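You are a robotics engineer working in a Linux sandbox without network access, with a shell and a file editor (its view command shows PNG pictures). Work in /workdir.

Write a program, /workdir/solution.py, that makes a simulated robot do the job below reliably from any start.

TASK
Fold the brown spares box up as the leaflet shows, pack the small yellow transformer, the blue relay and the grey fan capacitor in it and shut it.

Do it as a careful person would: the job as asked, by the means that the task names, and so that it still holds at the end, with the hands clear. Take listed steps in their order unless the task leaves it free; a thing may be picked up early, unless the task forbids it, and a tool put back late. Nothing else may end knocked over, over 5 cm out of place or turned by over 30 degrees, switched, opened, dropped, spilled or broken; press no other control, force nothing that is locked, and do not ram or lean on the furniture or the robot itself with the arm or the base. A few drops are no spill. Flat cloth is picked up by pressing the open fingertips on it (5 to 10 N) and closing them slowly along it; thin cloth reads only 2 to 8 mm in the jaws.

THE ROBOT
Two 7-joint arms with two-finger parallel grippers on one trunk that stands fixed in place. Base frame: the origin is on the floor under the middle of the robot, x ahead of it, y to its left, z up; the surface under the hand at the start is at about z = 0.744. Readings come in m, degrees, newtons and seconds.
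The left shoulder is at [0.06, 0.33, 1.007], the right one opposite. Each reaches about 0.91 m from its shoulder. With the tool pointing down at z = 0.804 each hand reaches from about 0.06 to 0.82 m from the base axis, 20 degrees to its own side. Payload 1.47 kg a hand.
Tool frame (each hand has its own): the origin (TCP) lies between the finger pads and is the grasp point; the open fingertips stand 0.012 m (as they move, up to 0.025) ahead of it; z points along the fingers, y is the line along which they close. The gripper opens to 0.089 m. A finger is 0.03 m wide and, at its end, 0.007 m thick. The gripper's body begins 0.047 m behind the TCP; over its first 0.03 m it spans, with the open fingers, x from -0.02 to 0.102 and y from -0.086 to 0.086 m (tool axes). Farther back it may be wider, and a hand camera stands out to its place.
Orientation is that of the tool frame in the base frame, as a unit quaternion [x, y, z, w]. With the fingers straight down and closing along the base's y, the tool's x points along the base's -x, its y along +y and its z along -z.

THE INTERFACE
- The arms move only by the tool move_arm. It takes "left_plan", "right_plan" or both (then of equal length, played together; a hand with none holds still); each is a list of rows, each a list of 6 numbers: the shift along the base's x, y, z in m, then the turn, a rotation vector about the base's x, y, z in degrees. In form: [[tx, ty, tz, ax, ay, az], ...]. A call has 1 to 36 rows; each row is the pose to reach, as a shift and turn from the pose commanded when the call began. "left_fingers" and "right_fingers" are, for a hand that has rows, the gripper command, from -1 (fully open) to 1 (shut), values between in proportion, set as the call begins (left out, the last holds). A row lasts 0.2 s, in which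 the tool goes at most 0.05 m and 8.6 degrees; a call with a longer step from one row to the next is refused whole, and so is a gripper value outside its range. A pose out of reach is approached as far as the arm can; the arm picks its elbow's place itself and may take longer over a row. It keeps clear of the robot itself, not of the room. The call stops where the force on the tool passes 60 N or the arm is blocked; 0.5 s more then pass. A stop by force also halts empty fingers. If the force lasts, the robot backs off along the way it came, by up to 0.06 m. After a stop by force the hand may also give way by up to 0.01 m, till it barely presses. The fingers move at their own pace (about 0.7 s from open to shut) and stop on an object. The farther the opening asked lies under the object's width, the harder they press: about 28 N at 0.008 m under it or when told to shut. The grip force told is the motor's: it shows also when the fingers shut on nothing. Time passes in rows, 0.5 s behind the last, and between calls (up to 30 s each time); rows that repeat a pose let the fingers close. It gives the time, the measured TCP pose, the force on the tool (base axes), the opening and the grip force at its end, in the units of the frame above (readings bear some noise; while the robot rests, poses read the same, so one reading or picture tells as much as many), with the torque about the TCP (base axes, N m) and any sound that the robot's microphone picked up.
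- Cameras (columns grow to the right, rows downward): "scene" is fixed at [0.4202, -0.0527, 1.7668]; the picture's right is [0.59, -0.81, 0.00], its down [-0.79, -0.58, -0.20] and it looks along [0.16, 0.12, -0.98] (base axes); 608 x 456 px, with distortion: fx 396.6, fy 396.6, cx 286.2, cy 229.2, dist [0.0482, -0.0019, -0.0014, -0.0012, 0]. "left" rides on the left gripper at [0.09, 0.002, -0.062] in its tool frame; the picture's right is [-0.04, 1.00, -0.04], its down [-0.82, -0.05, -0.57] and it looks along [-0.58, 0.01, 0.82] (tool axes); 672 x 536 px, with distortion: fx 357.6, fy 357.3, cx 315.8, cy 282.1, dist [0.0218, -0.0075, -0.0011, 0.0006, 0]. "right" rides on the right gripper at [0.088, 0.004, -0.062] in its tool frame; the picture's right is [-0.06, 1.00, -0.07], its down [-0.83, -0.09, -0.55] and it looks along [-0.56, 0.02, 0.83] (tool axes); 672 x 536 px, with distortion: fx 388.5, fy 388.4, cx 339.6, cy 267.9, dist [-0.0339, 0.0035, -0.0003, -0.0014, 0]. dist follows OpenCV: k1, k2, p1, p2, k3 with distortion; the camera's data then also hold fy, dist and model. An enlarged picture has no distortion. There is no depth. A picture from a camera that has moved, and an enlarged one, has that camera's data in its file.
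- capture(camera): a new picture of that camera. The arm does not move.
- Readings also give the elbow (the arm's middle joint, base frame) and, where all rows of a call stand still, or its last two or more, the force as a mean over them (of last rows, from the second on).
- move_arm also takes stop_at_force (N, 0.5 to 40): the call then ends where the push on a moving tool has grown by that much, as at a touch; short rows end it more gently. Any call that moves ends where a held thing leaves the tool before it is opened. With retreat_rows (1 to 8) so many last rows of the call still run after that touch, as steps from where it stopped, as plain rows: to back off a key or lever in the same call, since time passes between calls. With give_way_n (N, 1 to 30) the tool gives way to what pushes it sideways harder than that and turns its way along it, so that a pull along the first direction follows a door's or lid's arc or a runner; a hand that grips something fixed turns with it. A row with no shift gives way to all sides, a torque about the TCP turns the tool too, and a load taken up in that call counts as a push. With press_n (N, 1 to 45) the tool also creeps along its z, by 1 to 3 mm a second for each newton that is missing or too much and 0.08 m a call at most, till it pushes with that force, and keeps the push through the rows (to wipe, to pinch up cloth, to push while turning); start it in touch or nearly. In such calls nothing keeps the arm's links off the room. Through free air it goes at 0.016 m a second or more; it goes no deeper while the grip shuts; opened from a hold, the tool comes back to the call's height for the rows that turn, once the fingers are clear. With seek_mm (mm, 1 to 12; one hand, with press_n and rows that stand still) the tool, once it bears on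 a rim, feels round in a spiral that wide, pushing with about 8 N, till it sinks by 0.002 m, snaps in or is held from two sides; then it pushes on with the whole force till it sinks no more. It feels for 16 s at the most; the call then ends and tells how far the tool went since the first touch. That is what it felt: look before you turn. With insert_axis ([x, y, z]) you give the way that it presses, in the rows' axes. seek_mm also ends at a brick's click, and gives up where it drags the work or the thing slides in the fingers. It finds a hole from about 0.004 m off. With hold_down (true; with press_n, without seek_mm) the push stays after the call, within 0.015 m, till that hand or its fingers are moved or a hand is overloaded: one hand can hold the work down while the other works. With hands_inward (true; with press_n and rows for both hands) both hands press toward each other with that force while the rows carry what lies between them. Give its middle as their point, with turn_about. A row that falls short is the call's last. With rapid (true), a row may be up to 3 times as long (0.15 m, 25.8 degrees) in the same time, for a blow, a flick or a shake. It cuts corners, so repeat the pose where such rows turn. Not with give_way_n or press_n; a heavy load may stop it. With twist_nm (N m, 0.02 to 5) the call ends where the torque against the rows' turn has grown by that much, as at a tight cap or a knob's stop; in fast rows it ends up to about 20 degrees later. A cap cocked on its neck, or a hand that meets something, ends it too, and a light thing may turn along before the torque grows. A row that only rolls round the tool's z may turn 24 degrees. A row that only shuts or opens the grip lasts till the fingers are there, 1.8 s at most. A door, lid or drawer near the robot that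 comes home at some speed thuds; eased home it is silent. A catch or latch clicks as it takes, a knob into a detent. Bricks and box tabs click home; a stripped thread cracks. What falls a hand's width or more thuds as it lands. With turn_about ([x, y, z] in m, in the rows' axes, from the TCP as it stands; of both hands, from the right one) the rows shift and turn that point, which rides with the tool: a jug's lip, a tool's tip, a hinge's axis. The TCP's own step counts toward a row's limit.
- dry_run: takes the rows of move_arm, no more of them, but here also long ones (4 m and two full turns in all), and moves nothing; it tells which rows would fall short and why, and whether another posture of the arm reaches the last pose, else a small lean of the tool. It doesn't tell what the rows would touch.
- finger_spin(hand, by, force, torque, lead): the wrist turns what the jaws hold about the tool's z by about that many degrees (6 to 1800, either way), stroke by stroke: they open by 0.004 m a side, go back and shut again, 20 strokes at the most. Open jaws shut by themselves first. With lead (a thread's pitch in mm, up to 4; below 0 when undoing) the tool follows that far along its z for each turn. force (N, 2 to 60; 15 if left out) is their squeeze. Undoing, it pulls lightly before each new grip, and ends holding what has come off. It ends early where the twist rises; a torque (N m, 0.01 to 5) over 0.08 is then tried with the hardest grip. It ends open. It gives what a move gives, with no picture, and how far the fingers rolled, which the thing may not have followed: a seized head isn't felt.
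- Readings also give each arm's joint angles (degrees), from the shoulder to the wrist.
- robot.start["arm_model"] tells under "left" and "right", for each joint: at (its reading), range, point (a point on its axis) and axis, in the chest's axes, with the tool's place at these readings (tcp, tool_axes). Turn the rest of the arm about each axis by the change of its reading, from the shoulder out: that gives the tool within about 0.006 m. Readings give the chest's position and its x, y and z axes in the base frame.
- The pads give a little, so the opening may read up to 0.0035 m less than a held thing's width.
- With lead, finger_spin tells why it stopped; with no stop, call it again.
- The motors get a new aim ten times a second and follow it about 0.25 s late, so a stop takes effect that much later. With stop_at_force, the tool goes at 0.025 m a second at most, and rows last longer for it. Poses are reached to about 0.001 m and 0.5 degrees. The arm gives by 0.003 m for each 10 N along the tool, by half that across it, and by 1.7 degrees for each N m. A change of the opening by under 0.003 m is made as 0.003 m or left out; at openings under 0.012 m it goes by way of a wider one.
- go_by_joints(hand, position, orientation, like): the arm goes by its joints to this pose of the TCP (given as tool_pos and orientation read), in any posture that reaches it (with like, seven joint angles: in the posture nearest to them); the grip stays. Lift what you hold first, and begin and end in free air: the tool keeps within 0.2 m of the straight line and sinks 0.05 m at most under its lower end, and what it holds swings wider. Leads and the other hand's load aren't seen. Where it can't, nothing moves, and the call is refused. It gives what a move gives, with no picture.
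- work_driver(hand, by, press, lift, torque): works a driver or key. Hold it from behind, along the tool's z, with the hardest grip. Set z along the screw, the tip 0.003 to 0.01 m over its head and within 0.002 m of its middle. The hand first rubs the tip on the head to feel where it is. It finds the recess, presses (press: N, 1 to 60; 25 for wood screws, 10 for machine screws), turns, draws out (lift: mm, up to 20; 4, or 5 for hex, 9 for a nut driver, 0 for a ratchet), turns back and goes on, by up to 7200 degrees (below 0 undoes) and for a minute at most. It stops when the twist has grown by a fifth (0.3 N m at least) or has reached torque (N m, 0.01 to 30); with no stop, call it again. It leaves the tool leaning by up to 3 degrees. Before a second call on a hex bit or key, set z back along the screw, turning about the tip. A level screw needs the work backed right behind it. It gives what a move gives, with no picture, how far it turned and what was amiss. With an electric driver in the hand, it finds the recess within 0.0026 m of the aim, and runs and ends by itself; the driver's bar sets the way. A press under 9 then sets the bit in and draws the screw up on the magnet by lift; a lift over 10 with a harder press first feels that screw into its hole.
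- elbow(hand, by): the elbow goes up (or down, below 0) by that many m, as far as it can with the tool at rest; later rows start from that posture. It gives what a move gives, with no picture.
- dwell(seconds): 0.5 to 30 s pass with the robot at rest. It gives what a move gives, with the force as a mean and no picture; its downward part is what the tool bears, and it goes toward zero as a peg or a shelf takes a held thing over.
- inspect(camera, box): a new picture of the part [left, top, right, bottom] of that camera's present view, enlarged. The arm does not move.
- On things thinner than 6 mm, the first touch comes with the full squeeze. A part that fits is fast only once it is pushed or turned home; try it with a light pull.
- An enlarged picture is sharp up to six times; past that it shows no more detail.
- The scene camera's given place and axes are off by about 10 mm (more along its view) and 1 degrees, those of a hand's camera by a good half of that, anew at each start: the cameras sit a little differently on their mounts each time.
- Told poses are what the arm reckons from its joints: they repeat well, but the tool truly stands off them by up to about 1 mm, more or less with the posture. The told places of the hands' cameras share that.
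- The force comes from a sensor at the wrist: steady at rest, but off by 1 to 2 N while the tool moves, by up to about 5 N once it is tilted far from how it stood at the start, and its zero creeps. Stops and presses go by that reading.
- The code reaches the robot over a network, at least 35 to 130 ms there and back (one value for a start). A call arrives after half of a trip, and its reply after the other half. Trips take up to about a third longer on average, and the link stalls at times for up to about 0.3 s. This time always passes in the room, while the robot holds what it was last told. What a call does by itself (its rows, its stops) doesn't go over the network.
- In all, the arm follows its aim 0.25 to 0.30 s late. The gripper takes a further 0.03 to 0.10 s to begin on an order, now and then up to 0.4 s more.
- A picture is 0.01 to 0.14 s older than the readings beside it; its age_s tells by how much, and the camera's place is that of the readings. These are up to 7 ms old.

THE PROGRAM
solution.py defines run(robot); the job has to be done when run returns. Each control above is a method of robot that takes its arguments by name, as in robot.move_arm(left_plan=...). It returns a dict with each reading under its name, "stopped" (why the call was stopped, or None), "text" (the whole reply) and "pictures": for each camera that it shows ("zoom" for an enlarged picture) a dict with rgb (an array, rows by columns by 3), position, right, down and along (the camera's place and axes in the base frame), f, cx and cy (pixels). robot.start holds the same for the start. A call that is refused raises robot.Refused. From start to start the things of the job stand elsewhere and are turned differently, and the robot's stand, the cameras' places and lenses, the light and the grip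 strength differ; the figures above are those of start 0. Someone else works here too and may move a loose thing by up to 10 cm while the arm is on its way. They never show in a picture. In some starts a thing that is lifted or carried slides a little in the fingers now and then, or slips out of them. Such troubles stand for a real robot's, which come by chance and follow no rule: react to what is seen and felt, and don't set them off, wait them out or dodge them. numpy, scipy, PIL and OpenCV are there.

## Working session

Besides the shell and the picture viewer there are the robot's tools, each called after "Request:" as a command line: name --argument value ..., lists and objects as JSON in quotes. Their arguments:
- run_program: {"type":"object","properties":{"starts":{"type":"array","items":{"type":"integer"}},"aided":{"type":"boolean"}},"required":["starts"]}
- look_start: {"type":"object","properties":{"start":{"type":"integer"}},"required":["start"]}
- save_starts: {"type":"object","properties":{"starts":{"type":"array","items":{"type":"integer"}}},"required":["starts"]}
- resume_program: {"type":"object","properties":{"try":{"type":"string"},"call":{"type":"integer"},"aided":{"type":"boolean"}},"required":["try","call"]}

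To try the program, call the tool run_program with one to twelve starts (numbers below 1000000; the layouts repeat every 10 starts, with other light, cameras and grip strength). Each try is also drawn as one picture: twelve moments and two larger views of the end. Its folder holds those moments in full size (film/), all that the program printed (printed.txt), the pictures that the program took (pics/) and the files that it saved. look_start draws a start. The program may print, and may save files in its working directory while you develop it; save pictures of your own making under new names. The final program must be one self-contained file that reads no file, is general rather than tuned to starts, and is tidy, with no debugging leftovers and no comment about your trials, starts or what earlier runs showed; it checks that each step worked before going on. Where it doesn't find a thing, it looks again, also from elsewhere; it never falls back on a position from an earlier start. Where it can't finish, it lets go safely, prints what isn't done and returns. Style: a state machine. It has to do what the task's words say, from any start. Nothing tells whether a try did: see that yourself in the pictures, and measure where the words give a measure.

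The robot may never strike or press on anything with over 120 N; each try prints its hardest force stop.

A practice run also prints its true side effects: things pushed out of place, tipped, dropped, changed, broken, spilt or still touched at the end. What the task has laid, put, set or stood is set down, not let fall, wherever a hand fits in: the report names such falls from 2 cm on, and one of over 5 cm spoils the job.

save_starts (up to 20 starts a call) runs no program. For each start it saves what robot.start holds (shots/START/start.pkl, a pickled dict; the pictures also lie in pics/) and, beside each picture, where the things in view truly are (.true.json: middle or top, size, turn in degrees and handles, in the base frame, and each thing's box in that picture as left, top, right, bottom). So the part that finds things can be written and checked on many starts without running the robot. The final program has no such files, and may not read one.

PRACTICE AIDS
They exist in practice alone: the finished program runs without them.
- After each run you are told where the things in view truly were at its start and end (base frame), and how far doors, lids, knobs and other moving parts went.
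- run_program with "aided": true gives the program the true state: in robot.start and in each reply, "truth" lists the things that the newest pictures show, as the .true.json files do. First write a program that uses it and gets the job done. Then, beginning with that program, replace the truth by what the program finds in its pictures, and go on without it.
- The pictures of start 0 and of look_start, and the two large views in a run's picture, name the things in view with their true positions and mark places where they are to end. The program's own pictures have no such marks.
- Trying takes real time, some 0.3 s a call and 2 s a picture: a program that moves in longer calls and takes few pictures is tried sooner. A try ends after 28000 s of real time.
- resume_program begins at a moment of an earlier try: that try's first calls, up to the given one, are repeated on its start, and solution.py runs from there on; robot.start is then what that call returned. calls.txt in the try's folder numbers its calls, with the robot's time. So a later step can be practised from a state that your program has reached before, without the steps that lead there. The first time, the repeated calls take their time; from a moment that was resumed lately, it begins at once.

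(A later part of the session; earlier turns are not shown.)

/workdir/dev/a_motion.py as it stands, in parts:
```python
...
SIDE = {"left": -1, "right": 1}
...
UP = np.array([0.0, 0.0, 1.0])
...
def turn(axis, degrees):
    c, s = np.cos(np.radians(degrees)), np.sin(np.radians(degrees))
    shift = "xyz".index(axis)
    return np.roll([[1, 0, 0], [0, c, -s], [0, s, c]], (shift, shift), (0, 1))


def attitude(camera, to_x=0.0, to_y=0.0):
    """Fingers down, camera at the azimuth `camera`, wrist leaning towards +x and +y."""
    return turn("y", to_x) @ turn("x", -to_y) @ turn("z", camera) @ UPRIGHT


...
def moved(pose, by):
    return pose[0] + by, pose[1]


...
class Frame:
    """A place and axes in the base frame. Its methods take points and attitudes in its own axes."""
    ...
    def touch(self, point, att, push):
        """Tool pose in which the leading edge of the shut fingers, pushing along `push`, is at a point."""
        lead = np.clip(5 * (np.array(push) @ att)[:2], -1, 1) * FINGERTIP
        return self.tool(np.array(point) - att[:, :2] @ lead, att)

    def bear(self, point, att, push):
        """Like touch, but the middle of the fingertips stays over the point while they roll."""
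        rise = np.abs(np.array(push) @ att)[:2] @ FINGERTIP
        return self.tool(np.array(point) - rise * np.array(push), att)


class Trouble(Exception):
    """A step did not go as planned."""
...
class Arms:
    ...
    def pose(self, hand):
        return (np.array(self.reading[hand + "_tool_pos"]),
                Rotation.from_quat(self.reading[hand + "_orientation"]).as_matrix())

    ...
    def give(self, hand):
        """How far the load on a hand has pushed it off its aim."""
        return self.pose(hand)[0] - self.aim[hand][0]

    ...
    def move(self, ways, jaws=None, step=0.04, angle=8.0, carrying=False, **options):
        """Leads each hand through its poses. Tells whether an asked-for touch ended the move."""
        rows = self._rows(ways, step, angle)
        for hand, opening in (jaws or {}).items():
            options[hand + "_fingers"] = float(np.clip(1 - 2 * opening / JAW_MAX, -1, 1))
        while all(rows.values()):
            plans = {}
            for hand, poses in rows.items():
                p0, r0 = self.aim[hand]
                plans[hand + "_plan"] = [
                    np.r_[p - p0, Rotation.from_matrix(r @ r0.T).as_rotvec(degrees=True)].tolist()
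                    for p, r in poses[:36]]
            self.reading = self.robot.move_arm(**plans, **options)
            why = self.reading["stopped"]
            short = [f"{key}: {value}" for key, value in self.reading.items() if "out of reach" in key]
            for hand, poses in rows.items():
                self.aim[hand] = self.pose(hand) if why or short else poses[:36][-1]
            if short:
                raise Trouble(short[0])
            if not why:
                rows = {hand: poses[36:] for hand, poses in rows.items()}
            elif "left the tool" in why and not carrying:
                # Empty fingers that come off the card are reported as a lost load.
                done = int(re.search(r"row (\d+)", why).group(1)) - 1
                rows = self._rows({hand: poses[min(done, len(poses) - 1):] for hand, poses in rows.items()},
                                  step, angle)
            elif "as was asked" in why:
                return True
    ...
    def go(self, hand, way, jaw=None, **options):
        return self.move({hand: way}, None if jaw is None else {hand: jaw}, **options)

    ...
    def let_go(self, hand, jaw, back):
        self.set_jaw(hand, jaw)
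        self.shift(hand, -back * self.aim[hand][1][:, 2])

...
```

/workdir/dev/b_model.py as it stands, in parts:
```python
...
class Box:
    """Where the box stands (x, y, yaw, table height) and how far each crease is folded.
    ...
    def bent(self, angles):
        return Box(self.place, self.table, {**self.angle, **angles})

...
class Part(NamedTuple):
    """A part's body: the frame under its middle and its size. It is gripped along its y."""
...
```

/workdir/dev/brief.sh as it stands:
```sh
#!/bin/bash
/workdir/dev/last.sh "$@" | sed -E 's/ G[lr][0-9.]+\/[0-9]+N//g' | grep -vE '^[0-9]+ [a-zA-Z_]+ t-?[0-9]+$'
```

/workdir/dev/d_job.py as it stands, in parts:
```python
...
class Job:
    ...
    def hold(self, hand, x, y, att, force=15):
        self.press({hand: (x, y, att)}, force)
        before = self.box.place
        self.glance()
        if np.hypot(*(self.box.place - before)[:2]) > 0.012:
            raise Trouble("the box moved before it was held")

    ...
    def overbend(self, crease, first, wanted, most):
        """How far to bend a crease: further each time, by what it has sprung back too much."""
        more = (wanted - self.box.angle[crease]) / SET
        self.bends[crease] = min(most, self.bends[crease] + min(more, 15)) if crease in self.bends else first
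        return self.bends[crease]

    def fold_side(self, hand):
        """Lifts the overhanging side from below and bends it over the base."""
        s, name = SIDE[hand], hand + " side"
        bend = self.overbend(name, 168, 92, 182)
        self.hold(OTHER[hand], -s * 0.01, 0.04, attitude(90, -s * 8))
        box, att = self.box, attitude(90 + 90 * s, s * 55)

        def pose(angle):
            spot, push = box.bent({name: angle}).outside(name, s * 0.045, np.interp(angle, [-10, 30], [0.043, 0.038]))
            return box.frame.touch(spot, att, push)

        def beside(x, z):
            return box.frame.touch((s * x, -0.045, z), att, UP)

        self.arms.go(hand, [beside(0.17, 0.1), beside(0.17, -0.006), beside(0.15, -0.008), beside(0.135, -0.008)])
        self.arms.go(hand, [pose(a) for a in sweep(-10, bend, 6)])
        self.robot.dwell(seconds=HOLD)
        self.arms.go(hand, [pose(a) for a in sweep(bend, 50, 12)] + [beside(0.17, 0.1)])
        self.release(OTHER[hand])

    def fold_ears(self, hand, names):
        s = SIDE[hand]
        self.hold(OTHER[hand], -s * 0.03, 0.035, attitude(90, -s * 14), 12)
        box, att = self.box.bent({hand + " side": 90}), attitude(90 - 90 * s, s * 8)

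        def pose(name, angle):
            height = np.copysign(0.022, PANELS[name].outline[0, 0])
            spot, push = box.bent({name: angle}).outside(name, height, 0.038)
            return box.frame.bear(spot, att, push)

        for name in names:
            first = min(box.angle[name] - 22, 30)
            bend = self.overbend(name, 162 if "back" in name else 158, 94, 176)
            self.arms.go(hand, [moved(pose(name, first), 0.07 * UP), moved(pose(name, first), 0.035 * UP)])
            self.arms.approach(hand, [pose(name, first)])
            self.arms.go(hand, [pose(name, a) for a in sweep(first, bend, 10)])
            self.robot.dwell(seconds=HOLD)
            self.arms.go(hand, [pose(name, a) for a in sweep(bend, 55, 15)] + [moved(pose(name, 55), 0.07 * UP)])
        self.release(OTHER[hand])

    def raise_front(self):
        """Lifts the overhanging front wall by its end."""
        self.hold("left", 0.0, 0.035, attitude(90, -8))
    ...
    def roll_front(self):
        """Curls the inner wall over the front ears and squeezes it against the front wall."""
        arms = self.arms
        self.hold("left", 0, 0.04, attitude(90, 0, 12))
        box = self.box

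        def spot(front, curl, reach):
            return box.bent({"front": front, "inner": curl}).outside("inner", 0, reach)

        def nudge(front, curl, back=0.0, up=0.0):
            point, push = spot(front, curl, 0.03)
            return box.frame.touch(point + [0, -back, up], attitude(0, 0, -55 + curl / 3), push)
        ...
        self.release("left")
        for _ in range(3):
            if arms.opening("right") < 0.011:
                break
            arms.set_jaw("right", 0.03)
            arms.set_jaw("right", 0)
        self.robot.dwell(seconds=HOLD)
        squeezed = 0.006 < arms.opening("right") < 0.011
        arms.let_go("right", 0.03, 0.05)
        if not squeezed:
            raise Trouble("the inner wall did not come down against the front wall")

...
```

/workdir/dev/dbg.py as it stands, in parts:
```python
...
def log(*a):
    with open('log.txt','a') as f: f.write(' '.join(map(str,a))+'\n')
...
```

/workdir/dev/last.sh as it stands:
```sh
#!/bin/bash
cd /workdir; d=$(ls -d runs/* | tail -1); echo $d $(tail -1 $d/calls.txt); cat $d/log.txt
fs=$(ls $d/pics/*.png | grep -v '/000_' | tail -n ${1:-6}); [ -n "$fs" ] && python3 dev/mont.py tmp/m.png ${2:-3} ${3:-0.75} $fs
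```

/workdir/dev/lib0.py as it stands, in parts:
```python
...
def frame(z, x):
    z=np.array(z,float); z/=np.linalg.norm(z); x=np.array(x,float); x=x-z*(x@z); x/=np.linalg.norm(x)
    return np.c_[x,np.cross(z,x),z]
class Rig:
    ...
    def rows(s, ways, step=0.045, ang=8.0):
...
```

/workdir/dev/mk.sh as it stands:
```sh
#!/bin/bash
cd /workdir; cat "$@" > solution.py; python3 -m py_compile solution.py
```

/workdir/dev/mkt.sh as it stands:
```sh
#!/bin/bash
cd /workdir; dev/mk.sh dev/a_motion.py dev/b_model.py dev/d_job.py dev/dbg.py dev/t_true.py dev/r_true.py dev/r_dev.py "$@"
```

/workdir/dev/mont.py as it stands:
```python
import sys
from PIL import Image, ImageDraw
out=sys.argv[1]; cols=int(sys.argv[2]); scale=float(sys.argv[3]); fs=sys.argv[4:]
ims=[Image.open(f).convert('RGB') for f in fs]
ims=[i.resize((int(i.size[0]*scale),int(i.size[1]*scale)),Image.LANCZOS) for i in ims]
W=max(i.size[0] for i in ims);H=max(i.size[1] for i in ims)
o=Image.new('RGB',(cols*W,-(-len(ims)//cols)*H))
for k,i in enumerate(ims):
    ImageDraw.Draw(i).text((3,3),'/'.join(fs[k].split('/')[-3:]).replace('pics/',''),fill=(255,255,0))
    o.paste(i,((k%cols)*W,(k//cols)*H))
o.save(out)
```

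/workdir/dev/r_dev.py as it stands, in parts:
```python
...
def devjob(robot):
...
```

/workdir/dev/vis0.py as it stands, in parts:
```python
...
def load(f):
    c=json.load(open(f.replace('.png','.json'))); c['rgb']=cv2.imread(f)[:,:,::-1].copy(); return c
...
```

```bash
cd /workdir && dev/brief.sh 12 4 0.55 | cut -c1-220
```

```text
runs/038_start0 384 685.1 s move_arm
== survey at call 0
1 capt t-1 box(628,159,745)y2t0
12 moveL t19 STOP row 12 (left hand): the force on the tool changed by as much as was a
TABLE 0.743533187260455 [0.744, 0.747]
== clear at call 13
43 moveR t54 Fr(-0.3,0.0,-2.1)
44 moveR t58 Fr(-0.2,-0.1,-1.7)
45 moveR t61 Fr(0.0,-0.1,-1.8) STOP row 12 (right hand): the force on the tool changed by as much as was 
== clear at call 51
64 moveR t90 STOP row 12 (right hand): the force on the tool changed by as much as was 
== clear at call 70
83 moveR t121 STOP row 13 (right hand): the force on the tool changed by as much as was 
== clear at call 89
== sides at call 91
102 moveL t147 box(630,158,745)y2t0 Fl(-1.7,1.0,8.2)
103 moveL t151 box(552,39,745)y3t0 Fl(2.3,1.9,9.2)
104 moveL t152 box(548,38,745)y3t0
== sides at call 105
106 moveLR t156 Fl(0.7,1.5,-0.7)
114 moveLR t166 box(550,39,745)y3t0 Fl(-1.3,1.4,8.8) Fr(-1.8,-2.2,7.7)
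115 moveLR t172 box(445,71,745)y-73t0 Fl(1.3,2.9,8.7) Fr(2.9,-1.0,11.1)
116 moveLR t173 box(441,71,745)y-74t0
== sides at call 117
125 moveLR t187 box(443,72,745)y-74t0 Fl(-1.4,1.2,7.5) Fr(-1.6,-1.4,7.2)
126 moveLR t189 box(449,95,745)y-88t0 Fl(-0.2,3.8,8.8) Fr(2.1,-2.3,9.5)
127 moveLR t190 box(446,96,745)y-89t0
== sides at call 128
135 moveR t203 box(448,99,745)y-89t0 Fr(-2.1,-1.5,11.7)
138 moveL t208 Fr(-2.3,-1.1,14.6)
139 moveL t215 LS150 LFE-36 LBE-36 BW-1 box(452,95,745)y-86t2 Fl(-2.7,8.3,19.2) Fr(0.8,-3.6,16.4)
140 dwel t219 LS158 LFE-69 LBE-69 box(451,95,745)y-86t1 Fl(1.1,1.3,11.7) Fr(2.8,-1.9,14.0)
141 moveL t224 LS91 LFE-36 LBE-36 BW0 box(451,95,745)y-86t0 Fr(0.7,-2.4,15.4)
142 moveR t225 box(447,94,745)y-86t0
== sides at call 143
150 moveL t239 box(449,93,745)y-86t0 Fl(-1.9,1.5,12.9)
153 moveR t244 Fl(-1.9,1.4,15.0)
154 moveR t250 RS149 RFE-34 RBE-34 BW-1 box(451,96,745)y-88t1 Fl(0.1,4.4,15.1) Fr(-1.9,-8.8,17.1)
155 dwel t255 RS157 RFE-65 RBE-65 BW0 box(451,96,745)y-88t0 Fl(0.3,4.0,14.6) Fr(-0.0,-2.9,10.3)
156 moveR t259 RS90 RFE-33 RBE-33 Fl(0.7,2.6,14.4)
157 moveL t261 box(447,96,745)y-88t0
== sides at call 158
== ears at call 161
168 moveR t275 box(449,97,745)y-88t0 Fr(-1.7,-1.5,9.6)
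171 moveL t279 Fr(-1.5,-1.4,11.9)
172 moveL t281 Fr(-1.4,-1.3,12.0)
173 moveL t286 LS82 LFE153 Fr(-1.2,-1.0,11.8)
174 dwel t291 LFE152 box(449,98,745)y-88t0 Fr(-1.1,-0.9,11.7)
175 moveL t293 LFE88 Fr(-0.6,-0.6,11.2)
176 moveL t295 Fr(-1.0,-0.7,11.6)
177 moveL t297 Fr(-0.8,-0.6,11.6)
178 moveL t303 LS81 LBE157 Fr(-1.0,-0.6,11.5) NEAR8:block/body2
179 dwel t307 LS80 LBE156 Fr(-0.7,-0.4,11.5)
180 moveL t310 LBE91 Fr(-0.3,-0.1,10.8) NEAR8:block/body2
181 moveR t312 box(447,96,745)y-88t0
== ears at call 182
183 moveLR t316 Fl(0.4,1.7,-0.3)
189 moveL t324 box(449,95,745)y-88t0 Fl(-1.7,0.9,10.3)
192 moveR t327 Fl(-1.7,0.8,11.3)
193 moveR t329 Fl(-1.4,0.6,11.2)
194 moveR t335 RS82 RFE155 FW-1 box(450,95,745)y-88t0 Fl(-1.1,0.7,11.3)
195 dwel t339 RFE154 Fl(-0.8,0.7,10.9)
196 moveR t342 RFE90 Fl(-0.1,0.5,12.2)
197 moveR t344 Fl(-0.4,0.1,12.0)
198 moveR t346 Fl(-0.2,0.2,11.9)
199 moveR t352 RS81 RBE158 Fl(-0.2,0.4,11.9) NEAR9:body2/block
200 dwel t356 Fl(-0.0,0.3,12.0)
201 moveR t359 RBE92 Fl(0.1,-0.1,12.1) NEAR9:body2/block
202 moveL t361 box(447,96,745)y-88t0
== ears at call 203
== front_wall at call 206
213 moveL t374 box(450,94,745)y-88t0 Fl(-1.9,1.0,12.8)
216 moveR t379 Fl(-1.0,0.1,14.5)
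217 moveR t383 FW84 box(453,95,745)y-88t0 Fl(2.2,2.0,14.1) Fr(-5.7,-2.9,1.3)
218 dwel t388 Fl(2.4,2.0,14.3) Fr(-5.4,-2.8,1.1)
219 moveR t391 FW46 Fl(2.4,2.2,14.4)
220 moveL t392 box(449,95,745)y-88t0
== front_wall at call 221
== roll at call 224
231 moveLR t408 box(451,97,745)y-89t0 Fl(-2.5,1.8,7.6) Fr(-0.8,-1.2,7.5)
232 moveLR t414 RFE89 LBE90 RBE91 FW44 box(505,88,745)y-20t0 Fl(4.9,1.1,10.2) Fr(-2.2,0.1,9.7)
233 moveLR t415 box(505,86,745)y-19t0
== roll at call 234
241 moveLR t427 box(507,87,745)y-19t0 Fl(-1.0,0.9,8.1) Fr(-1.4,-1.8,7.6)
242 moveLR t429 FW43 box(521,83,745)y-6t0 Fl(4.3,1.8,9.4) Fr(-3.1,-0.4,9.3)
243 moveLR t430 box(521,81,745)y-5t0
== roll at call 244
251 moveL t443 box(524,79,745)y-5t0 Fl(-2.8,1.6,13.3)
254 moveR t447 Fl(-2.9,0.9,15.2)
255 moveR t452 LS69 RS70 LFE143 RFE146 FW104 WT52 IW12 box(525,81,745)y-5t0 Fl(-1.3,2.5,14.9) Fr(-0.4,-1.6,5.4) NEAR-1:block/knuckle-1
256 dwel t456 RS69 RFE143 IW11 Fl(-1.0,2.7,14.7) Fr(-0.3,-1.4,5.2)
257 moveR t460 LS73 RS72 LFE88 RFE90 FW59 WT28 IW2 Fl(-0.9,2.7,14.8) NEAR-0:block/knuckle-1
258 moveR t461 Fl(-0.8,2.6,15.3)
259 moveR t465 LS75 RS75 LFE109 RFE109 FW95 WT45 IW6 Fl(-0.9,2.6,14.8) Fr(0.9,-2.3,1.6)
260 moveR t467 LS77 RS76 LFE118 RFE120 FW96 WT53 IW14 Fl(-0.1,2.4,14.0) Fr(-4.1,-6.0,11.3)
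261 moveR t468 LS78 RS77 LFE120 RFE122 WT55 IW16 Fl(0.4,2.6,13.8) Fr(-5.1,-4.8,18.3)
262 moveR t470 LS79 RS79 LFE122 RFE124 FW95 WT54 IW22 box(526,81,745)y-5t0 Fl(-0.7,3.5,15.9) Fr(-6.0,-1.4,25.6)
263 moveR t472 LS80 RS80 FW94 WT53 IW28 Fl(-0.3,3.3,15.6) Fr(-7.5,1.1,32.7) NEAR7:block/knuckle-1
264 moveR t474 LS86 RS86 LFE125 RFE125 FW92 WT61 IW31 box(526,81,745)y-4t0 Fl(0.3,3.2,15.1) Fr(-9.1,-0.9,36.4) NEAR2:block/knuckle-1
265 moveR t475 LS87 RS87 LFE126 IW33 Fl(1.4,1.9,14.3) Fr(-11.2,-0.5,42.9) NEAR1:block/knuckle-1
266 moveR t478 LS92 RS92 LFE123 RFE124 FW90 IW43 box(527,81,745)y-4t0 Fl(0.7,3.7,15.4) Fr(-9.1,0.3,41.2) NEAR-3:block/knuckle-1
267 moveR t479 LFE122 RFE122 WT56 IW50 Fl(1.2,3.2,15.2) Fr(-9.3,-0.5,41.8) NEAR0:block/knuckle-1
268 moveR t480 LFE121 RFE121 WT52 IW55 Fl(1.5,3.2,14.9) Fr(-9.6,-1.0,42.0) NEAR0:block/knuckle-1
269 moveL t482 LFE119 RFE119 FW92 WT36 IW74 Fr(-8.4,2.2,41.5) NEAR1:block/knuckle-1
270 moveL t484 LFE116 RFE116 FW91 WT30 IW82 Fr(-8.5,2.4,42.2) NEAR8:block/body
271 moveR t485 LFE115 RFE115 IW84 box(528,75,745)y-4t0 Fr(-3.4,4.0,33.9) NEAR10:pad1/knuckle-1
272 moveR t486 LFE114 RFE114 FW90 WT29 IW85 Fr(-1.7,4.0,30.7) NEAR11:pad1/knuckle-1
273 moveR t489 RS91 LFE90 RFE90 FW89 WT42 IW69 box(530,85,745)y-4t0 Fr(-0.1,-0.2,1.9) SHORT r row 1 (row 1: the arm can't take that pose from this posture; short by 0.0 m and 3.0 degrees)
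PRINT While trying to roll the inner wall over and lock its tabs: right hand out of reach, approached as far as the arm can: row 1 (row 1: the arm can't take that pose from this posture; short by 0.0 m and 3.0 degrees)
274 moveR t491 FW87 IW63 box(530,88,745)y-4t0 NEAR6:pad1/knuckle-1
275 moveR t492 LS91 LFE89 FW59 WT34 IW49 box(524,85,745)y-5t0 NEAR-2:block/knuckle-1
276 moveR t494 NEAR2:block/knuckle-1
277 moveL t495 NEAR10:block/knuckle-1
== roll at call 278
286 moveL t512 box(528,84,745)y-5t0 Fl(-2.0,0.6,12.5)
289 moveR t516 Fl(-2.0,0.2,14.9)
290 moveR t522 FW75 WT43 IW65 Fl(-1.9,0.6,14.9) NEAR-0:block/knuckle-1
291 dwel t526 IW64 Fl(-1.8,0.1,14.9)
292 moveR t529 LFE88 FW36 WT26 IW38 Fl(-1.7,0.0,14.4) NEAR-2:block/knuckle-1
293 moveR t532 Fl(-1.5,-0.1,14.6)
294 moveR t535 LFE89 FW72 WT30 IW43 box(529,86,745)y-5t0 Fl(-0.5,1.9,14.5) Fr(-1.5,-5.6,5.7)
295 moveR t537 LFE88 FW64 WT39 IW63 box(530,87,745)y-5t0 Fl(0.0,3.4,14.7) Fr(-0.3,-4.5,2.1)
296 moveR t538 FW62 WT38 IW56 box(529,87,745)y-5t0 Fl(-0.1,3.3,14.5) STOP row 4 (right hand): the held thing left the tool; the commanded pose 
297 moveR t539 FW61 IW55 Fl(-0.2,3.3,14.4)
298 moveR t541 FW59 WT34 IW53 Fl(-0.1,3.2,14.5) Fr(-0.4,-2.1,-2.8)
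299 moveR t543 FW65 WT25 IW52 box(530,87,745)y-5t0 Fl(0.1,2.6,14.3)
300 moveR t545 LFE89 FW69 WT10 IW71 box(529,86,745)y-5t0 Fl(0.3,2.3,14.2) Fr(-1.0,-1.3,0.1)
301 moveR t547 WT13 IW74 BW1 box(530,86,746)y-5t1 Fl(0.1,1.9,14.7) NEAR8:block/knuckle-1
302 moveR t549 WT19 IW75 BW2 box(529,86,747)y-5t2 Fl(0.4,1.4,15.0) NEAR2:block/knuckle-1
303 moveR t550 Fl(0.5,1.3,15.1) NEAR3:block/knuckle-1
304 moveR t551 IW74 box(529,85,747)y-5t2 Fl(0.5,1.3,15.1) NEAR3:block/knuckle-1
305 moveL t553 LFE88 FW59 WT27 IW75 LID1 box(530,92,749)y-5t3 NEAR9:block/knuckle-1
306 moveL t554 FW58 box(530,93,749)y-5t3
315 moveR t568 FW50 WT28 LID2 box(530,92,788)y-5t10
PRINT While trying to roll the inner wall over and lock its tabs: the inner wall did not come down against the front wall
316 moveR t570 RS90 RFE89 FW48 IW49 BW0 LID0 box(530,96,745)y-5t0 NEAR10:pad-1/knuckle-1
317 moveR t571 Fl(0.6,1.3,4.7) Fr(-0.5,-0.8,-4.2) NEAR-10:block/knuckle-1
318 moveR t572 NEAR-7:block/knuckle-1
319 moveL t574 NEAR-4:block/knuckle-1
== roll at call 320
328 moveL t590 box(532,95,745)y-5t0 Fl(-2.3,1.4,12.5)
331 moveR t593 Fl(-2.6,1.1,15.6)
332 moveR t598 LS90 FW49 WT30 Fl(-2.3,1.2,15.1) NEAR-1:block/knuckle-1
333 dwel t602 box(533,95,745)y-5t0 Fl(-2.1,1.4,15.3)
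334 moveR t605 FW36 WT22 IW38 Fl(-1.9,1.4,15.2) NEAR-1:block/knuckle-1
335 moveR t607 Fl(-1.7,1.1,15.1)
336 moveR t610 LFE90 RFE90 FW88 WT30 IW48 box(534,96,745)y-5t0 Fl(-0.5,1.8,14.3) Fr(0.0,-1.9,1.1)
337 moveR t612 FW90 WT34 IW55 Fl(-0.9,1.6,14.6) Fr(-0.4,-2.2,1.8)
338 moveR t614 LFE89 FW85 WT40 IW63 Fl(-0.7,1.7,14.7)
339 moveR t615 FW83 WT44 IW71 Fl(-0.6,1.7,14.7) Fr(-0.2,0.1,1.5)
340 moveR t617 WT49 IW78 Fl(-0.6,1.7,14.6) Fr(-0.1,0.2,1.8)
341 moveR t618 RFE89 FW84 IW88 box(534,95,745)y-5t0 Fl(-0.6,1.4,14.6) Fr(0.9,1.6,2.2) STOP row 4 (right hand): the held thing left the tool; the commanded pose 
342 moveR t619 FW85 IW92 Fl(-0.4,1.2,14.2) Fr(1.1,3.1,2.4)
343 moveR t621 LFE90 RFE90 FW88 WT54 IW101 box(533,94,745)y-5t0 Fl(-0.6,0.3,14.4) Fr(-0.7,2.7,2.4) NEAR12:block/knuckle-1
344 moveR t622 FW89 WT55 IW113 box(533,93,745)y-5t0 Fl(-1.1,-0.3,14.4) Fr(-0.9,3.6,1.2) NEAR8:block/knuckle-1
345 moveR t624 FW90 WT56 IW121 box(534,93,745)y-5t0 Fl(-0.9,-0.5,14.2) Fr(-0.9,1.5,-0.7) NEAR10:block/knuckle-1
346 moveR t625 FW91 WT58 Fl(-0.8,-0.5,14.2)
347 moveL t627 WT59 IW120 box(534,94,745)y-5t0
348 moveL t628 FW90
350 moveR t634 FW87 WT46 IW104 box(533,86,745)y-5t0
351 moveR t635 LFE89 RFE89 FW86 WT44 IW101 BW2 LID2 box(532,82,782)y-5t9
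== roll at call 351
352 moveLR t638 LFE90 RFE90 FW90 WT60 IW119 LID-1 box(535,7,947)y0t30
354 go_b t643 box(535,8,947)y0t30
357 moveR t646 BW-1 box(536,12,784)y0t0
358 moveR t648 box(536,11,762)y0t0
359 moveR t650 box(536,11,836)y0t0
== roll at call 359
360 moveLR t652 box(537,-78,947)y0t29
361 go_b t654 box(537,-79,947)y0t29
364 moveR t656 BW-2 box(538,-75,780)y0t1
365 moveR t659 box(538,-76,759)y0t1
366 moveR t660 box(538,-76,832)y0t1
== roll at call 366
367 moveLR t662 box(542,-166,945)y0t29
368 capt t-1 box(542,-165,944)y0t29
369 capt t-1 box(541,-166,943)y0t29
370 moveR t664 box(542,-163,780)y0t1
371 moveR t667 box(543,-163,759)y0t1
372 moveR t668 box(542,-163,832)y0t1
== roll at call 372
373 moveLR t669 box(546,-253,944)y0t29
376 moveR t672 box(548,-250,780)y0t1
377 moveR t674 box(550,-250,765)y0t1 Fr(-2.3,0.1,10.3)
378 moveR t676 box(547,-250,832)y0t1
== roll at call 378
379 moveLR t678 box(552,-339,944)y0t29
382 moveR t681 box(555,-337,780)y0t1
383 moveR t684 IW120 box(555,-335,768)y0t1 STOP row 11 (right hand): the force on the tool changed by as much as was 
384 moveR t685 box(554,-336,832)y0t1
PRINT Not done: roll the inner wall over and lock its tabs; raise the back wall; fold the lid's wings in; fold the lid's flap in; pack the parts; shut the lid
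== GAVE UP
```

```bash
cd /workdir && for r in 024 025; do echo == $r; sed -E 's/ G[lr][0-9.]+\/[0-9]+N//g' runs/${r}_start0/log.txt | grep -vE '^[0-9]+ [a-zA-Z_]+ t-?[0-9]+$' | cut -c1-150; done; grep -n "def roll" -A48 dev/fold_v1.py | head -90; grep -n "def fold_ear" -A25 dev/fold_v1.py
```

```text
== 024
1 moveL t150 LS91 RS93 LFE-31 RFE-38 LBE-31 RBE-38 box(445,96,745)y-88t0
2 moveL t151 box(447,95,745)y-88t0 Fl(-1.1,1.5,10.2)
3 moveR t155 Fl(-0.7,1.6,11.2)
4 moveR t159 RS92 RFE99 FW-2 box(450,97,745)y-89t0 Fl(2.6,2.5,11.1)
5 moveR t161 RS85 RFE154 Fl(2.0,1.7,12.8)
6 dwel t166 RS84 Fl(1.8,1.7,12.6)
7 moveR t168 RFE89 Fl(2.0,1.6,11.9)
8 moveR t170 Fl(2.3,1.0,10.8)
9 moveR t174 RS92 RBE103 box(449,97,745)y-89t0 Fl(0.8,1.0,11.6)
10 moveR t177 RS86 RBE124 FW-1 box(440,94,745)y-92t0 Fl(-17.3,-1.9,11.3) Fr(20.1,0.1,0.6)
11 dwel t181 box(440,95,745)y-92t0 Fl(-17.8,-1.4,11.6) Fr(20.1,0.2,0.5)
12 moveR t184 RBE71 box(446,98,745)y-92t0 Fl(-1.9,1.5,11.5)
13 moveL t186 box(444,98,745)y-92t0
17 moveR t195 box(446,100,745)y-92t0 Fr(-1.5,-1.2,9.4)
18 moveL t199 Fr(-1.5,-0.9,11.6)
19 moveL t202 LS92 LFE99 FW-2 Fr(-1.1,-0.7,11.3)
20 moveL t205 LS86 LFE150 box(447,100,745)y-92t0 Fr(-1.3,-0.8,11.8)
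21 dwel t209 LS85 LFE148 Fr(-1.0,-0.6,11.2)
22 moveL t212 LS84 LFE86 Fr(-1.9,-2.0,13.1)
23 moveL t214 Fr(-1.6,-1.0,11.7)
24 moveL t218 LS92 LBE100 Fl(2.0,1.5,0.7) Fr(-1.7,-1.2,11.8)
25 moveL t220 LS89 LBE113 FW-1 box(432,105,745)y-88t0 Fl(23.1,-0.5,-2.3) Fr(-21.2,-0.4,13.5)
26 dwel t225 Fl(22.6,-0.1,-2.4) Fr(-21.4,0.4,11.6)
27 moveL t228 LBE65 box(443,99,745)y-88t0 Fr(-2.5,-0.8,11.7)
28 moveR t229 box(442,98,745)y-88t0
32 moveL t238 box(445,96,745)y-88t0 Fl(-1.7,1.3,12.4)
33 moveR t243 Fl(-1.6,0.9,15.6)
34 moveR t245 FW36 box(447,96,746)y-88t0 Fl(0.5,1.3,14.8) Fr(-2.5,-1.9,-3.9)
35 moveR t248 LS88 LFE89 FW86 box(448,96,745)y-88t0 Fl(1.7,1.4,15.1) Fr(-5.5,-3.3,1.8)
36 dwel t252 Fl(1.9,1.6,15.3) Fr(-5.1,-3.1,1.8)
37 moveR t256 LFE86 FW47 Fl(1.7,1.8,15.8)
38 moveL t257 box(443,97,745)y-88t0
42 moveLR t267 box(445,99,745)y-88t0 Fl(-1.9,1.3,7.3) Fr(-0.8,-1.2,7.2)
43 moveLR t273 FW45 box(505,100,745)y-19t0 Fl(3.8,0.8,10.6) Fr(-3.3,-0.9,10.5)
44 moveLR t274 box(505,98,745)y-17t0
47 moveLR t279 box(506,99,745)y-18t0 Fl(-1.7,0.9,8.1) Fr(-1.7,-2.3,7.4)
48 moveLR t282 box(521,94,745)y-5t0 Fl(4.1,1.6,8.8) Fr(-2.2,0.0,9.1)
49 moveLR t283 box(522,91,745)y-3t0
roll
53 moveL t292 box(525,90,745)y-3t0 Fl(-3.0,1.1,13.0)
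54 moveR t295 Fl(-2.0,0.2,14.4)
55 moveR t298 LFE91 RFE91 FW91 WT29 IW13 box(526,92,745)y-3t0 Fl(-1.4,3.0,14.5) Fr(0.5,-4.0,1.3)
56 moveR t300 RS87 LFE90 RFE94 WT70 IW12 Fl(-1.2,2.7,14.4) Fr(0.0,-1.6,4.0)
57 dwel t305 RS88 WT72 IW11 Fl(-0.9,2.9,14.3) Fr(0.0,-1.0,3.5)
58 capt t-1 WT73
59 moveR t308 LFE86 RFE89 FW52 WT40 IW2 Fl(-1.1,3.2,14.3)
60 moveR t309 Fl(-1.0,3.1,14.7)
61 moveR t313 LFE89 FW88 WT58 IW4 Fl(-0.8,2.5,14.3) Fr(0.2,-0.3,1.5)
63 moveR t315 LFE90 RFE90 FW89 WT75 IW8 Fl(-0.5,2.4,14.1) Fr(0.4,0.6,3.1)
64 moveR t316 LS89 RS89 FW88 WT86 IW9 Fl(-0.7,2.6,14.2) Fr(0.7,0.1,3.1)
66 moveR t318 LS90 RS90 WT97 IW11 Fl(-0.5,2.5,14.1) Fr(-0.6,-0.6,4.2)
67 moveR t319 WT98 IW22 Fl(-0.4,2.1,13.9) Fr(-1.1,0.6,5.9)
69 moveR t321 IW35 box(526,91,745)y-3t0 Fl(-1.5,1.1,15.7) Fr(-0.2,2.6,4.8)
70 moveR t322 IW51 box(526,90,745)y-3t0 Fl(-1.5,1.0,15.5) Fr(-0.3,2.4,4.9)
72 moveR t324 FW89 WT97 IW62 Fl(-1.3,0.0,15.2) Fr(0.5,5.1,4.7)
73 moveR t325 WT92 IW69 Fl(-1.2,-0.1,15.1) Fr(0.2,5.1,5.0)
74 moveR t326 WT91 IW70 box(526,89,745)y-3t0 Fl(-1.1,-0.1,15.1) Fr(-0.2,4.4,5.3)
76 moveR t328 FW88 WT90 IW60 Fl(-1.2,-0.1,15.2) Fr(0.1,1.2,2.2)
77 moveR t330 FW89 WT84 IW81 Fl(-0.8,-0.1,15.0)
78 moveL t331 LBE64 FW90 WT71 IW109 BW-1 box(526,94,746)y-3t1 Fr(-0.4,0.1,2.4)
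80 moveL t336 Fr(-0.5,-0.3,2.6)
== 025
1 moveR t337 LS90 RS90 LFE90 RFE90 LBE64 RBE71 FW90 WT77 IW102 box(526,93,745)y-3t0
8 moveR t343 WT82 IW97 box(527,94,745)y-3t0 STOP row 1 (right hand): the force on the tool changed by as much as was a heard:click, click
9 dwel t347 box(527,93,745)y-3t0
168:    def roll_front(self):
169-        self.press({"left": (0, 0.04, attitude(90, 0, 12))}, 15)
170-        self.locate()
171-        def wrap(front, curl, back=0.0):
172-            tip, push = inner_wall(front, curl, 0.033)
173-            jaw = 0.0095 + 0.066 * cosd(max(curl, 90) / 2)
174-            return self.box.tool(tip - back * push, attitude(0, 0, -min(45, 90 - curl / 2)), jaw, finger=-1), jaw
175-        def nudge(front, curl, back=0.0, up=0.0):
176-            tip, push = inner_wall(front, curl, 0.03)
177-            return self.box.touch(tip + [0, -back, up], attitude(0, 0, -55 + curl / 3), push)
178-        self.arms.go("right", [nudge(25, 0, 0.035, 0.09), nudge(25, 0, 0.035), nudge(25, 0)], jaw=0)
179-        way = [nudge(f, np.interp(f, [50, 90], [0, 50])) for f in sweep(25, 90, 6)] + [nudge(90, c) for c in sweep(55, 92, 6)]
180-        self.arms.go("right", way[:12])
181-        self.arms.go("right", way[12:])
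182-        self.robot.dwell(seconds=4)
183-        self.robot.capture(camera="right")
184-        self.arms.go("right", way[:4:-2] + [nudge(45, 30, 0.025)])
185-        pose, jaw = wrap(45, 30, 0.035)
186-        self.arms.go("right", [self.arms.aim["right"]] * 2 + [pose], jaw=jaw)
187-        self.arms.go("right", [wrap(f, c)[0] for f, c in zip(np.linspace(45, 90, 10), np.linspace(30, 65, 10))], step=0.01)
188-        self.robot.capture(camera="right")
189-        self.arms.go("right", [wrap(90, c)[0] for c in sweep(65, 90, 5)])
190-        for curl in range(90, 181, 15):
191-            self.arms.go("right", [wrap(90, min(180, curl + 15))[0]] * 3, jaw=wrap(90, curl)[1], angle=4)
192-            if curl in (90, 120, 150): self.robot.capture(camera="right")
193-        self.arms.set_jaw("right", 0)
194-        self.robot.capture(camera="right")
195-        self.arms.set_jaw("right", 0.03)
196-        self.arms.set_jaw("right", 0)
197-        self.release("left")
198-        self.rest("left")
199-
200-    def lid(self, back, lid=0.0):
201-        """Frame on the lid's hinge: z runs along the lid, y out of its outer face."""
202-        wall = self.box.child((0, HALF_Y, CARD / 2), turn("x", back - 90))
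203-        return wall.child((0, 0, BACK_WALL), turn("x", lid))
204-
205-    def raise_back(self):
206-        self.press({"right": (0.0, -0.005, attitude(0, 0, -8))}, 15)
207-        self.locate()
208-        att = turn("z", 20) @ attitude(0, 0, 55)
209-        def pose(a, out=0.0):
210-            lid = self.lid(a)
211-            p, r = self.box.touch(self.box.local(lid.point((-0.106, CARD / 2, 0.108))), att, (0, -sind(a), cosd(a)))
212-            return p + out * self.box.axes @ [-0.35, 1, 0], r
213-        start = pose(-4, 0.035)
214-        self.arms.go("left", [(start[0] + [0, 0, 0.1], start[1]), start, pose(-4)], jaw=0)
215-        self.arms.go("left", [pose(a) for a in sweep(-4, 45, 4)])
216-        self.arms.go("left", [pose(a) for a in sweep(50, 97, 4)])
133:    def fold_ears(self, hand, bend=155, wait=4):
134-        s = SIDE_OF[hand]
135-        self.press({OTHER[hand]: (-s * 0.025, 0.035, attitude(90, -s * 12))}, 12)
136-        self.locate()
137-        side = self.box.child((s * HALF_X, 0, CARD / 2), turn("y", s * 0))
138-        att = attitude(90 - 90 * s, s * 8)
139-        for e in (-1, 1):
140-            def pose(a, z=0.022):
141-                push = np.array([-s * cosd(a), -e * sind(a), 0])
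142-                reach = CARD / 2 + FINGER_HALF * abs(push[0]) + PAD * abs(push[1])
143-                return side.tool(np.array([-s * 0.038 * sind(a), e * (EAR_Y + 0.038 * cosd(a)), z]) - push * reach, att)
144-            self.arms.go(hand, [pose(-58, 0.09), pose(-58)], jaw=0)
145-            self.arms.go(hand, [pose(a) for a in sweep(-58, 90, 10)])
146-            self.arms.go(hand, [pose(a) for a in sweep(90, bend, 10)])
147-            if wait: self.robot.dwell(seconds=wait)
148-            self.arms.go(hand, [pose(a) for a in sweep(bend, 55, 15)] + [pose(55, 0.09)])
149-        self.release(OTHER[hand])
150-        self.rest(*HANDS)
151-
152-    def raise_front(self):
153-        self.press({"left": (0.0, 0.035, attitude(90, -8))}, 15)
154-        self.locate()
155-        att = attitude(180, 60)
156-        def pose(a, x=0.075):
157-            push = np.array([0, sind(a), cosd(a)])
158-            spot = np.array([x, -HALF_Y - 0.036 * cosd(a), CARD / 2 + 0.036 * sind(a)]) - push * CARD / 2
```

```bash
cd /workdir && ls runs/038_start0 runs/038_start0/pics | head -30; ls runs/038_start0/pics/*.png | wc -l; grep -n capture runs/038_start0/calls.txt | awk -F: '{print $2}' | awk '{printf "%s ", $1}'
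```

```text
runs/038_start0:
calls.pkl
calls.txt
film
film.png
log.txt
looks.pkl
pics
printed.txt
solution.py
states.pkl

runs/038_start0/pics:
000_left.json
000_left.png
000_right.json
000_right.png
000_scene.json
000_scene.png
001_left.json
001_left.png
002_right.json
002_right.png
007_left.json
007_left.png
008_right.json
008_right.png
011_left.json
011_left.png
012_right.json
89
1 2 6 7 9 10 17 19 21 23 25 27 29 31 33 35 37 39 49 51 55 57 68 70 74 76 87 89 95 96 109 110 120 121 130 131 136 137 145 146 151 152 160 161 163 164 169 170 184 185 190 191 205 206 208 209 214 215 223 224 226 227 236 237 246 247 252 253 281 282 287 288 323 324 329 330 355 356 362 363 368 369 374 375 380 381 
```

```bash
cd /workdir && python3 - <<'EOF'
import re
s=open('dev/a_motion.py').read()
s=s.replace('''            short = [f"{key}: {value}" for key, value in self.reading.items() if "out of reach" in key]
            for hand, poses in rows.items():
                self.aim[hand] = self.pose(hand) if why or short else poses[:36][-1]
            if short:
                raise Trouble(short[0])
''','''            for hand, poses in rows.items():
                self.aim[hand] = self.pose(hand) if why else poses[:36][-1]
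            if "out of reach" in self.reading["text"] and max(np.linalg.norm(self.give(hand)) for hand in rows) > 0.01:
                self.aim.update({hand: self.pose(hand) for hand in rows})
                raise Trouble("a pose is out of reach")
''')
open('dev/a_motion.py','w').write(s)
s=open('dev/d_job.py').read()
s=s.replace('''    def fold_ears(self, hand, names):
        s = SIDE[hand]
''','''    def fold_ears(self, hand, names):
        """Sweeps the ears in. That pushes their side outward, so it is set upright again."""
        s, side = SIDE[hand], hand + " side"
''').replace('''self.box.bent({hand + " side": 90}), attitude''','''self.box.bent({side: 90}), attitude''')
s=s.replace('''            return box.frame.bear(spot, att, push)

        for name in names:''','''            return box.frame.bear(spot, att, push)

        def beside(x, z):
            return box.frame.touch((s * x, 0, z), att, (-s, 0, 0))

        for name in names:''')
s=s.replace('''[moved(pose(name, 55), 0.07 * UP)])
        self.release''','''[moved(pose(name, 55), 0.07 * UP)])
        self.arms.go(hand, [beside(0.125, 0.09), beside(0.125, 0.035), beside(0.1, 0.035)])
        self.arms.go(hand, [beside(0.08, 0.035)], step=0.003, stop_at_force=3)
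        self.arms.go(hand, [beside(0.11, 0.035), beside(0.11, 0.1)])
        self.release''')
s=s.replace("self.overbend(name, 168, 92, 182)","self.overbend(name, 172, 93, 184)")
s=s.replace('self.hold("left", 0, 0.04, attitude(90, 0, 12))','self.hold("left", 0, 0.048, attitude(90, 0, 18))')
s=s.replace('arms.let_go("right", 0.03, 0.05)','arms.let_go("right", 0.06, 0.06)')
open('dev/d_job.py','w').write(s)
EOF
cat > dev/resume.py <<'EOF'
"""resume.py run call -> writes tmp/resume.py"""
import sys,pickle,glob
d=glob.glob('/workdir/runs/%s*'%sys.argv[1])[0]
S=[]
with open(d+'/states.pkl','rb') as f:
    try:
        while 1: S.append(pickle.load(f))
    except EOFError: pass
if len(sys.argv)<3: print([(n,c) for n,c,_ in S]); sys.exit()
name,call,D=[s for s in S if s[1]==int(sys.argv[2])][0]
open('/workdir/tmp/resume.py','w').write(f'''

def run(robot):
    job=devjob(robot); D={D!r}; job.robot.n={call}
    job.box=Box(*D['box']); job.bench=D['bench'] and Frame(D['bench'][0],turn('z',D['bench'][1]))
    job.parts={{k:Part(Frame(o,turn('z',y)),np.array(s)) for k,(o,y,s) in D['parts'].items()}}
    job.packed=set(D['packed']); job.bends=D['bends']; job.locked=D['locked']
    if D['mounts']: job.sight.mounts={{k:np.array(v) for k,v in D['mounts'].items()}}
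    try: job.run(job.{sys.argv[3] if len(sys.argv)>3 else name}); log('== END')
    except Enough: log('== GAVE UP')
''')
print(d,name,call)
EOF
python3 dev/resume.py 038 128 && dev/mkt.sh tmp/resume.py; grep -o "out of reach[^\\\\]*" -a runs/038_start0/calls.pkl | head -3 | cut -c1-300; python3 dev/mont.py tmp/m.png 4 0.6 $(ls runs/038_start0/pics/*.png | sed -n '4,19p')
```

```text
/workdir/runs/038_start0 sides 128
out of reach, approached as far as the arm can: row 1 (row 1: the arm can't take that pose from this posture; short by 0.0 m and 3.0 degrees)
out of reach, approached as far as the arm can
```

Request:
resume_program --try "038_start0" --call 128 --aided true

```text
start 0: the program ran to its end; ended at 1357 s after 549 calls; force stops 0; side effects: none; picture: runs/039_start0/film.png
truly, at the start (base frame, m): brown spares box middle [0.628, 0.159, 0.745], turned 2.0 degrees; small yellow transformer middle [0.524, -0.102, 0.754], turned -86.0 degrees; brown spares box inside top [0.628, 0.161, 0.747], turned 2.0 degrees; blue relay middle [0.61, -0.086, 0.755], turned 155.0 degrees; grey fan capacitor middle [0.753, -0.02, 0.753], turned 65.0 degrees; brown spares box left side middle [0.517, 0.155, 0.745], turned to 0.0 degrees (shut 90.0, open 0.0); brown spares box left back ear middle [0.514, 0.255, 0.745], turned to 0.0 degrees (shut 90.0, open 0.0); brown spares box left front ear middle [0.521, 0.053, 0.745], turned to -0.0 degrees (shut 90.0, open 0.0); brown spares box left lid wing middle [0.521, 0.354, 0.745], turned to 0.0 degrees (shut 90.0, open 0.0); brown spares box back wall middle [0.624, 0.26, 0.745], turned to -0.0 degrees (shut 90.0, open 0.0); brown spares box inner wall middle [0.633, 0.004, 0.745], turned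 to 0.0 degrees (shut 90.0, open 0.0); brown spares box front wall middle [0.631, 0.058, 0.745], turned to -0.0 degrees (shut 90.0, open 0.0); brown spares box lid middle [0.621, 0.355, 0.745], turned to 0.0 degrees (shut 90.0, open 0.0); brown spares box wall top middle [0.632, 0.031, 0.745], turned to -0.0 degrees (shut 90.0, open 0.0); brown spares box lid flap middle [0.618, 0.446, 0.745], turned to 0.0 degrees (shut 90.0, open 0.0); brown spares box right side middle [0.738, 0.163, 0.745], turned to 0.0 degrees (shut 90.0, open 0.0)
truly, at the end (base frame, m): brown spares box middle [0.535, -0.151, 0.745], turned 0.0 degrees; small yellow transformer middle [0.501, -0.152, 0.757], turned 0.0 degrees; brown spares box inside top [0.535, -0.149, 0.747], turned 0.0 degrees; blue relay middle [0.499, -0.103, 0.758], turned -178.0 degrees; grey fan capacitor middle [0.574, -0.125, 0.756], turned 92.0 degrees; brown spares box wall top middle [0.535, -0.225, 0.794], turned to 82.1 degrees (shut 90.0, open 0.0); brown spares box lid flap middle [0.536, -0.07, 0.932], turned to 65.9 degrees (shut 90.0, open 0.0); brown spares box front wall middle [0.535, -0.228, 0.769], turned to 89.5 degrees (shut 90.0, open 0.0); brown spares box inner wall middle [0.535, -0.221, 0.77], turned to 97.0 degrees (shut 90.0, open 0.0); brown spares box lid middle [0.536, -0.048, 0.854], turned to 43.0 degrees (shut 90.0, open 0.0); brown spares box right front ear middle [0.591, -0.225, 0.769], turned to 89.6 degrees (shut 90.0, open 0.0); brown spares box left lid wing middle [0.455, -0.066, 0.856], turned to 95.4 degrees (shut 90.0, open 0.0); brown spares box right lid wing middle [0.616, -0.067, 0.856], turned to 95.4 degrees (shut 90.0, open 0.0); brown spares box right side middle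 [0.621, -0.152, 0.769], turned to 91.4 degrees (shut 90.0, open 0.0); brown spares box left side middle [0.449, -0.151, 0.769], turned to 91.4 degrees (shut 90.0, open 0.0); brown spares box back wall middle [0.536, -0.059, 0.764], turned to 50.2 degrees (shut 90.0, open 0.0)
truly, parts that move: brown spares box left side turns from 90 (shut) to 0 (open) degrees: 0 at the start, 0 to 159.1 on the way, 91.4 at the end; brown spares box left back ear turns from 90 (shut) to 0 (open) degrees: 0 at the start, -72.9 to 158.6 on the way, 89.3 at the end; brown spares box left front ear turns from 90 (shut) to 0 (open) degrees: -0 at the start, -72 to 153.4 on the way, 89.6 at the end; brown spares box left lid wing turns from 90 (shut) to 0 (open) degrees: 0 at the start, -0.1 to 164.2 on the way, 95.4 at the end; brown spares box back wall turns from 90 (shut) to 0 (open) degrees: -0 at the start, -1.1 to 90.6 on the way, 50.2 at the end; brown spares box inner wall turns from 90 (shut) to 0 (open) degrees: 0 at the start, 0 to 109.3 on the way, 97 at the end; brown spares box front wall turns from 90 (shut) to 0 (open) degrees: -0 at the start, -1.3 to 90.6 on the way, 89.5 at the end; brown spares box lid turns from 90 (shut) to 0 (open) degrees: 0 at the start, -0.5 to 79.4 on the way, 43 at the end
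```

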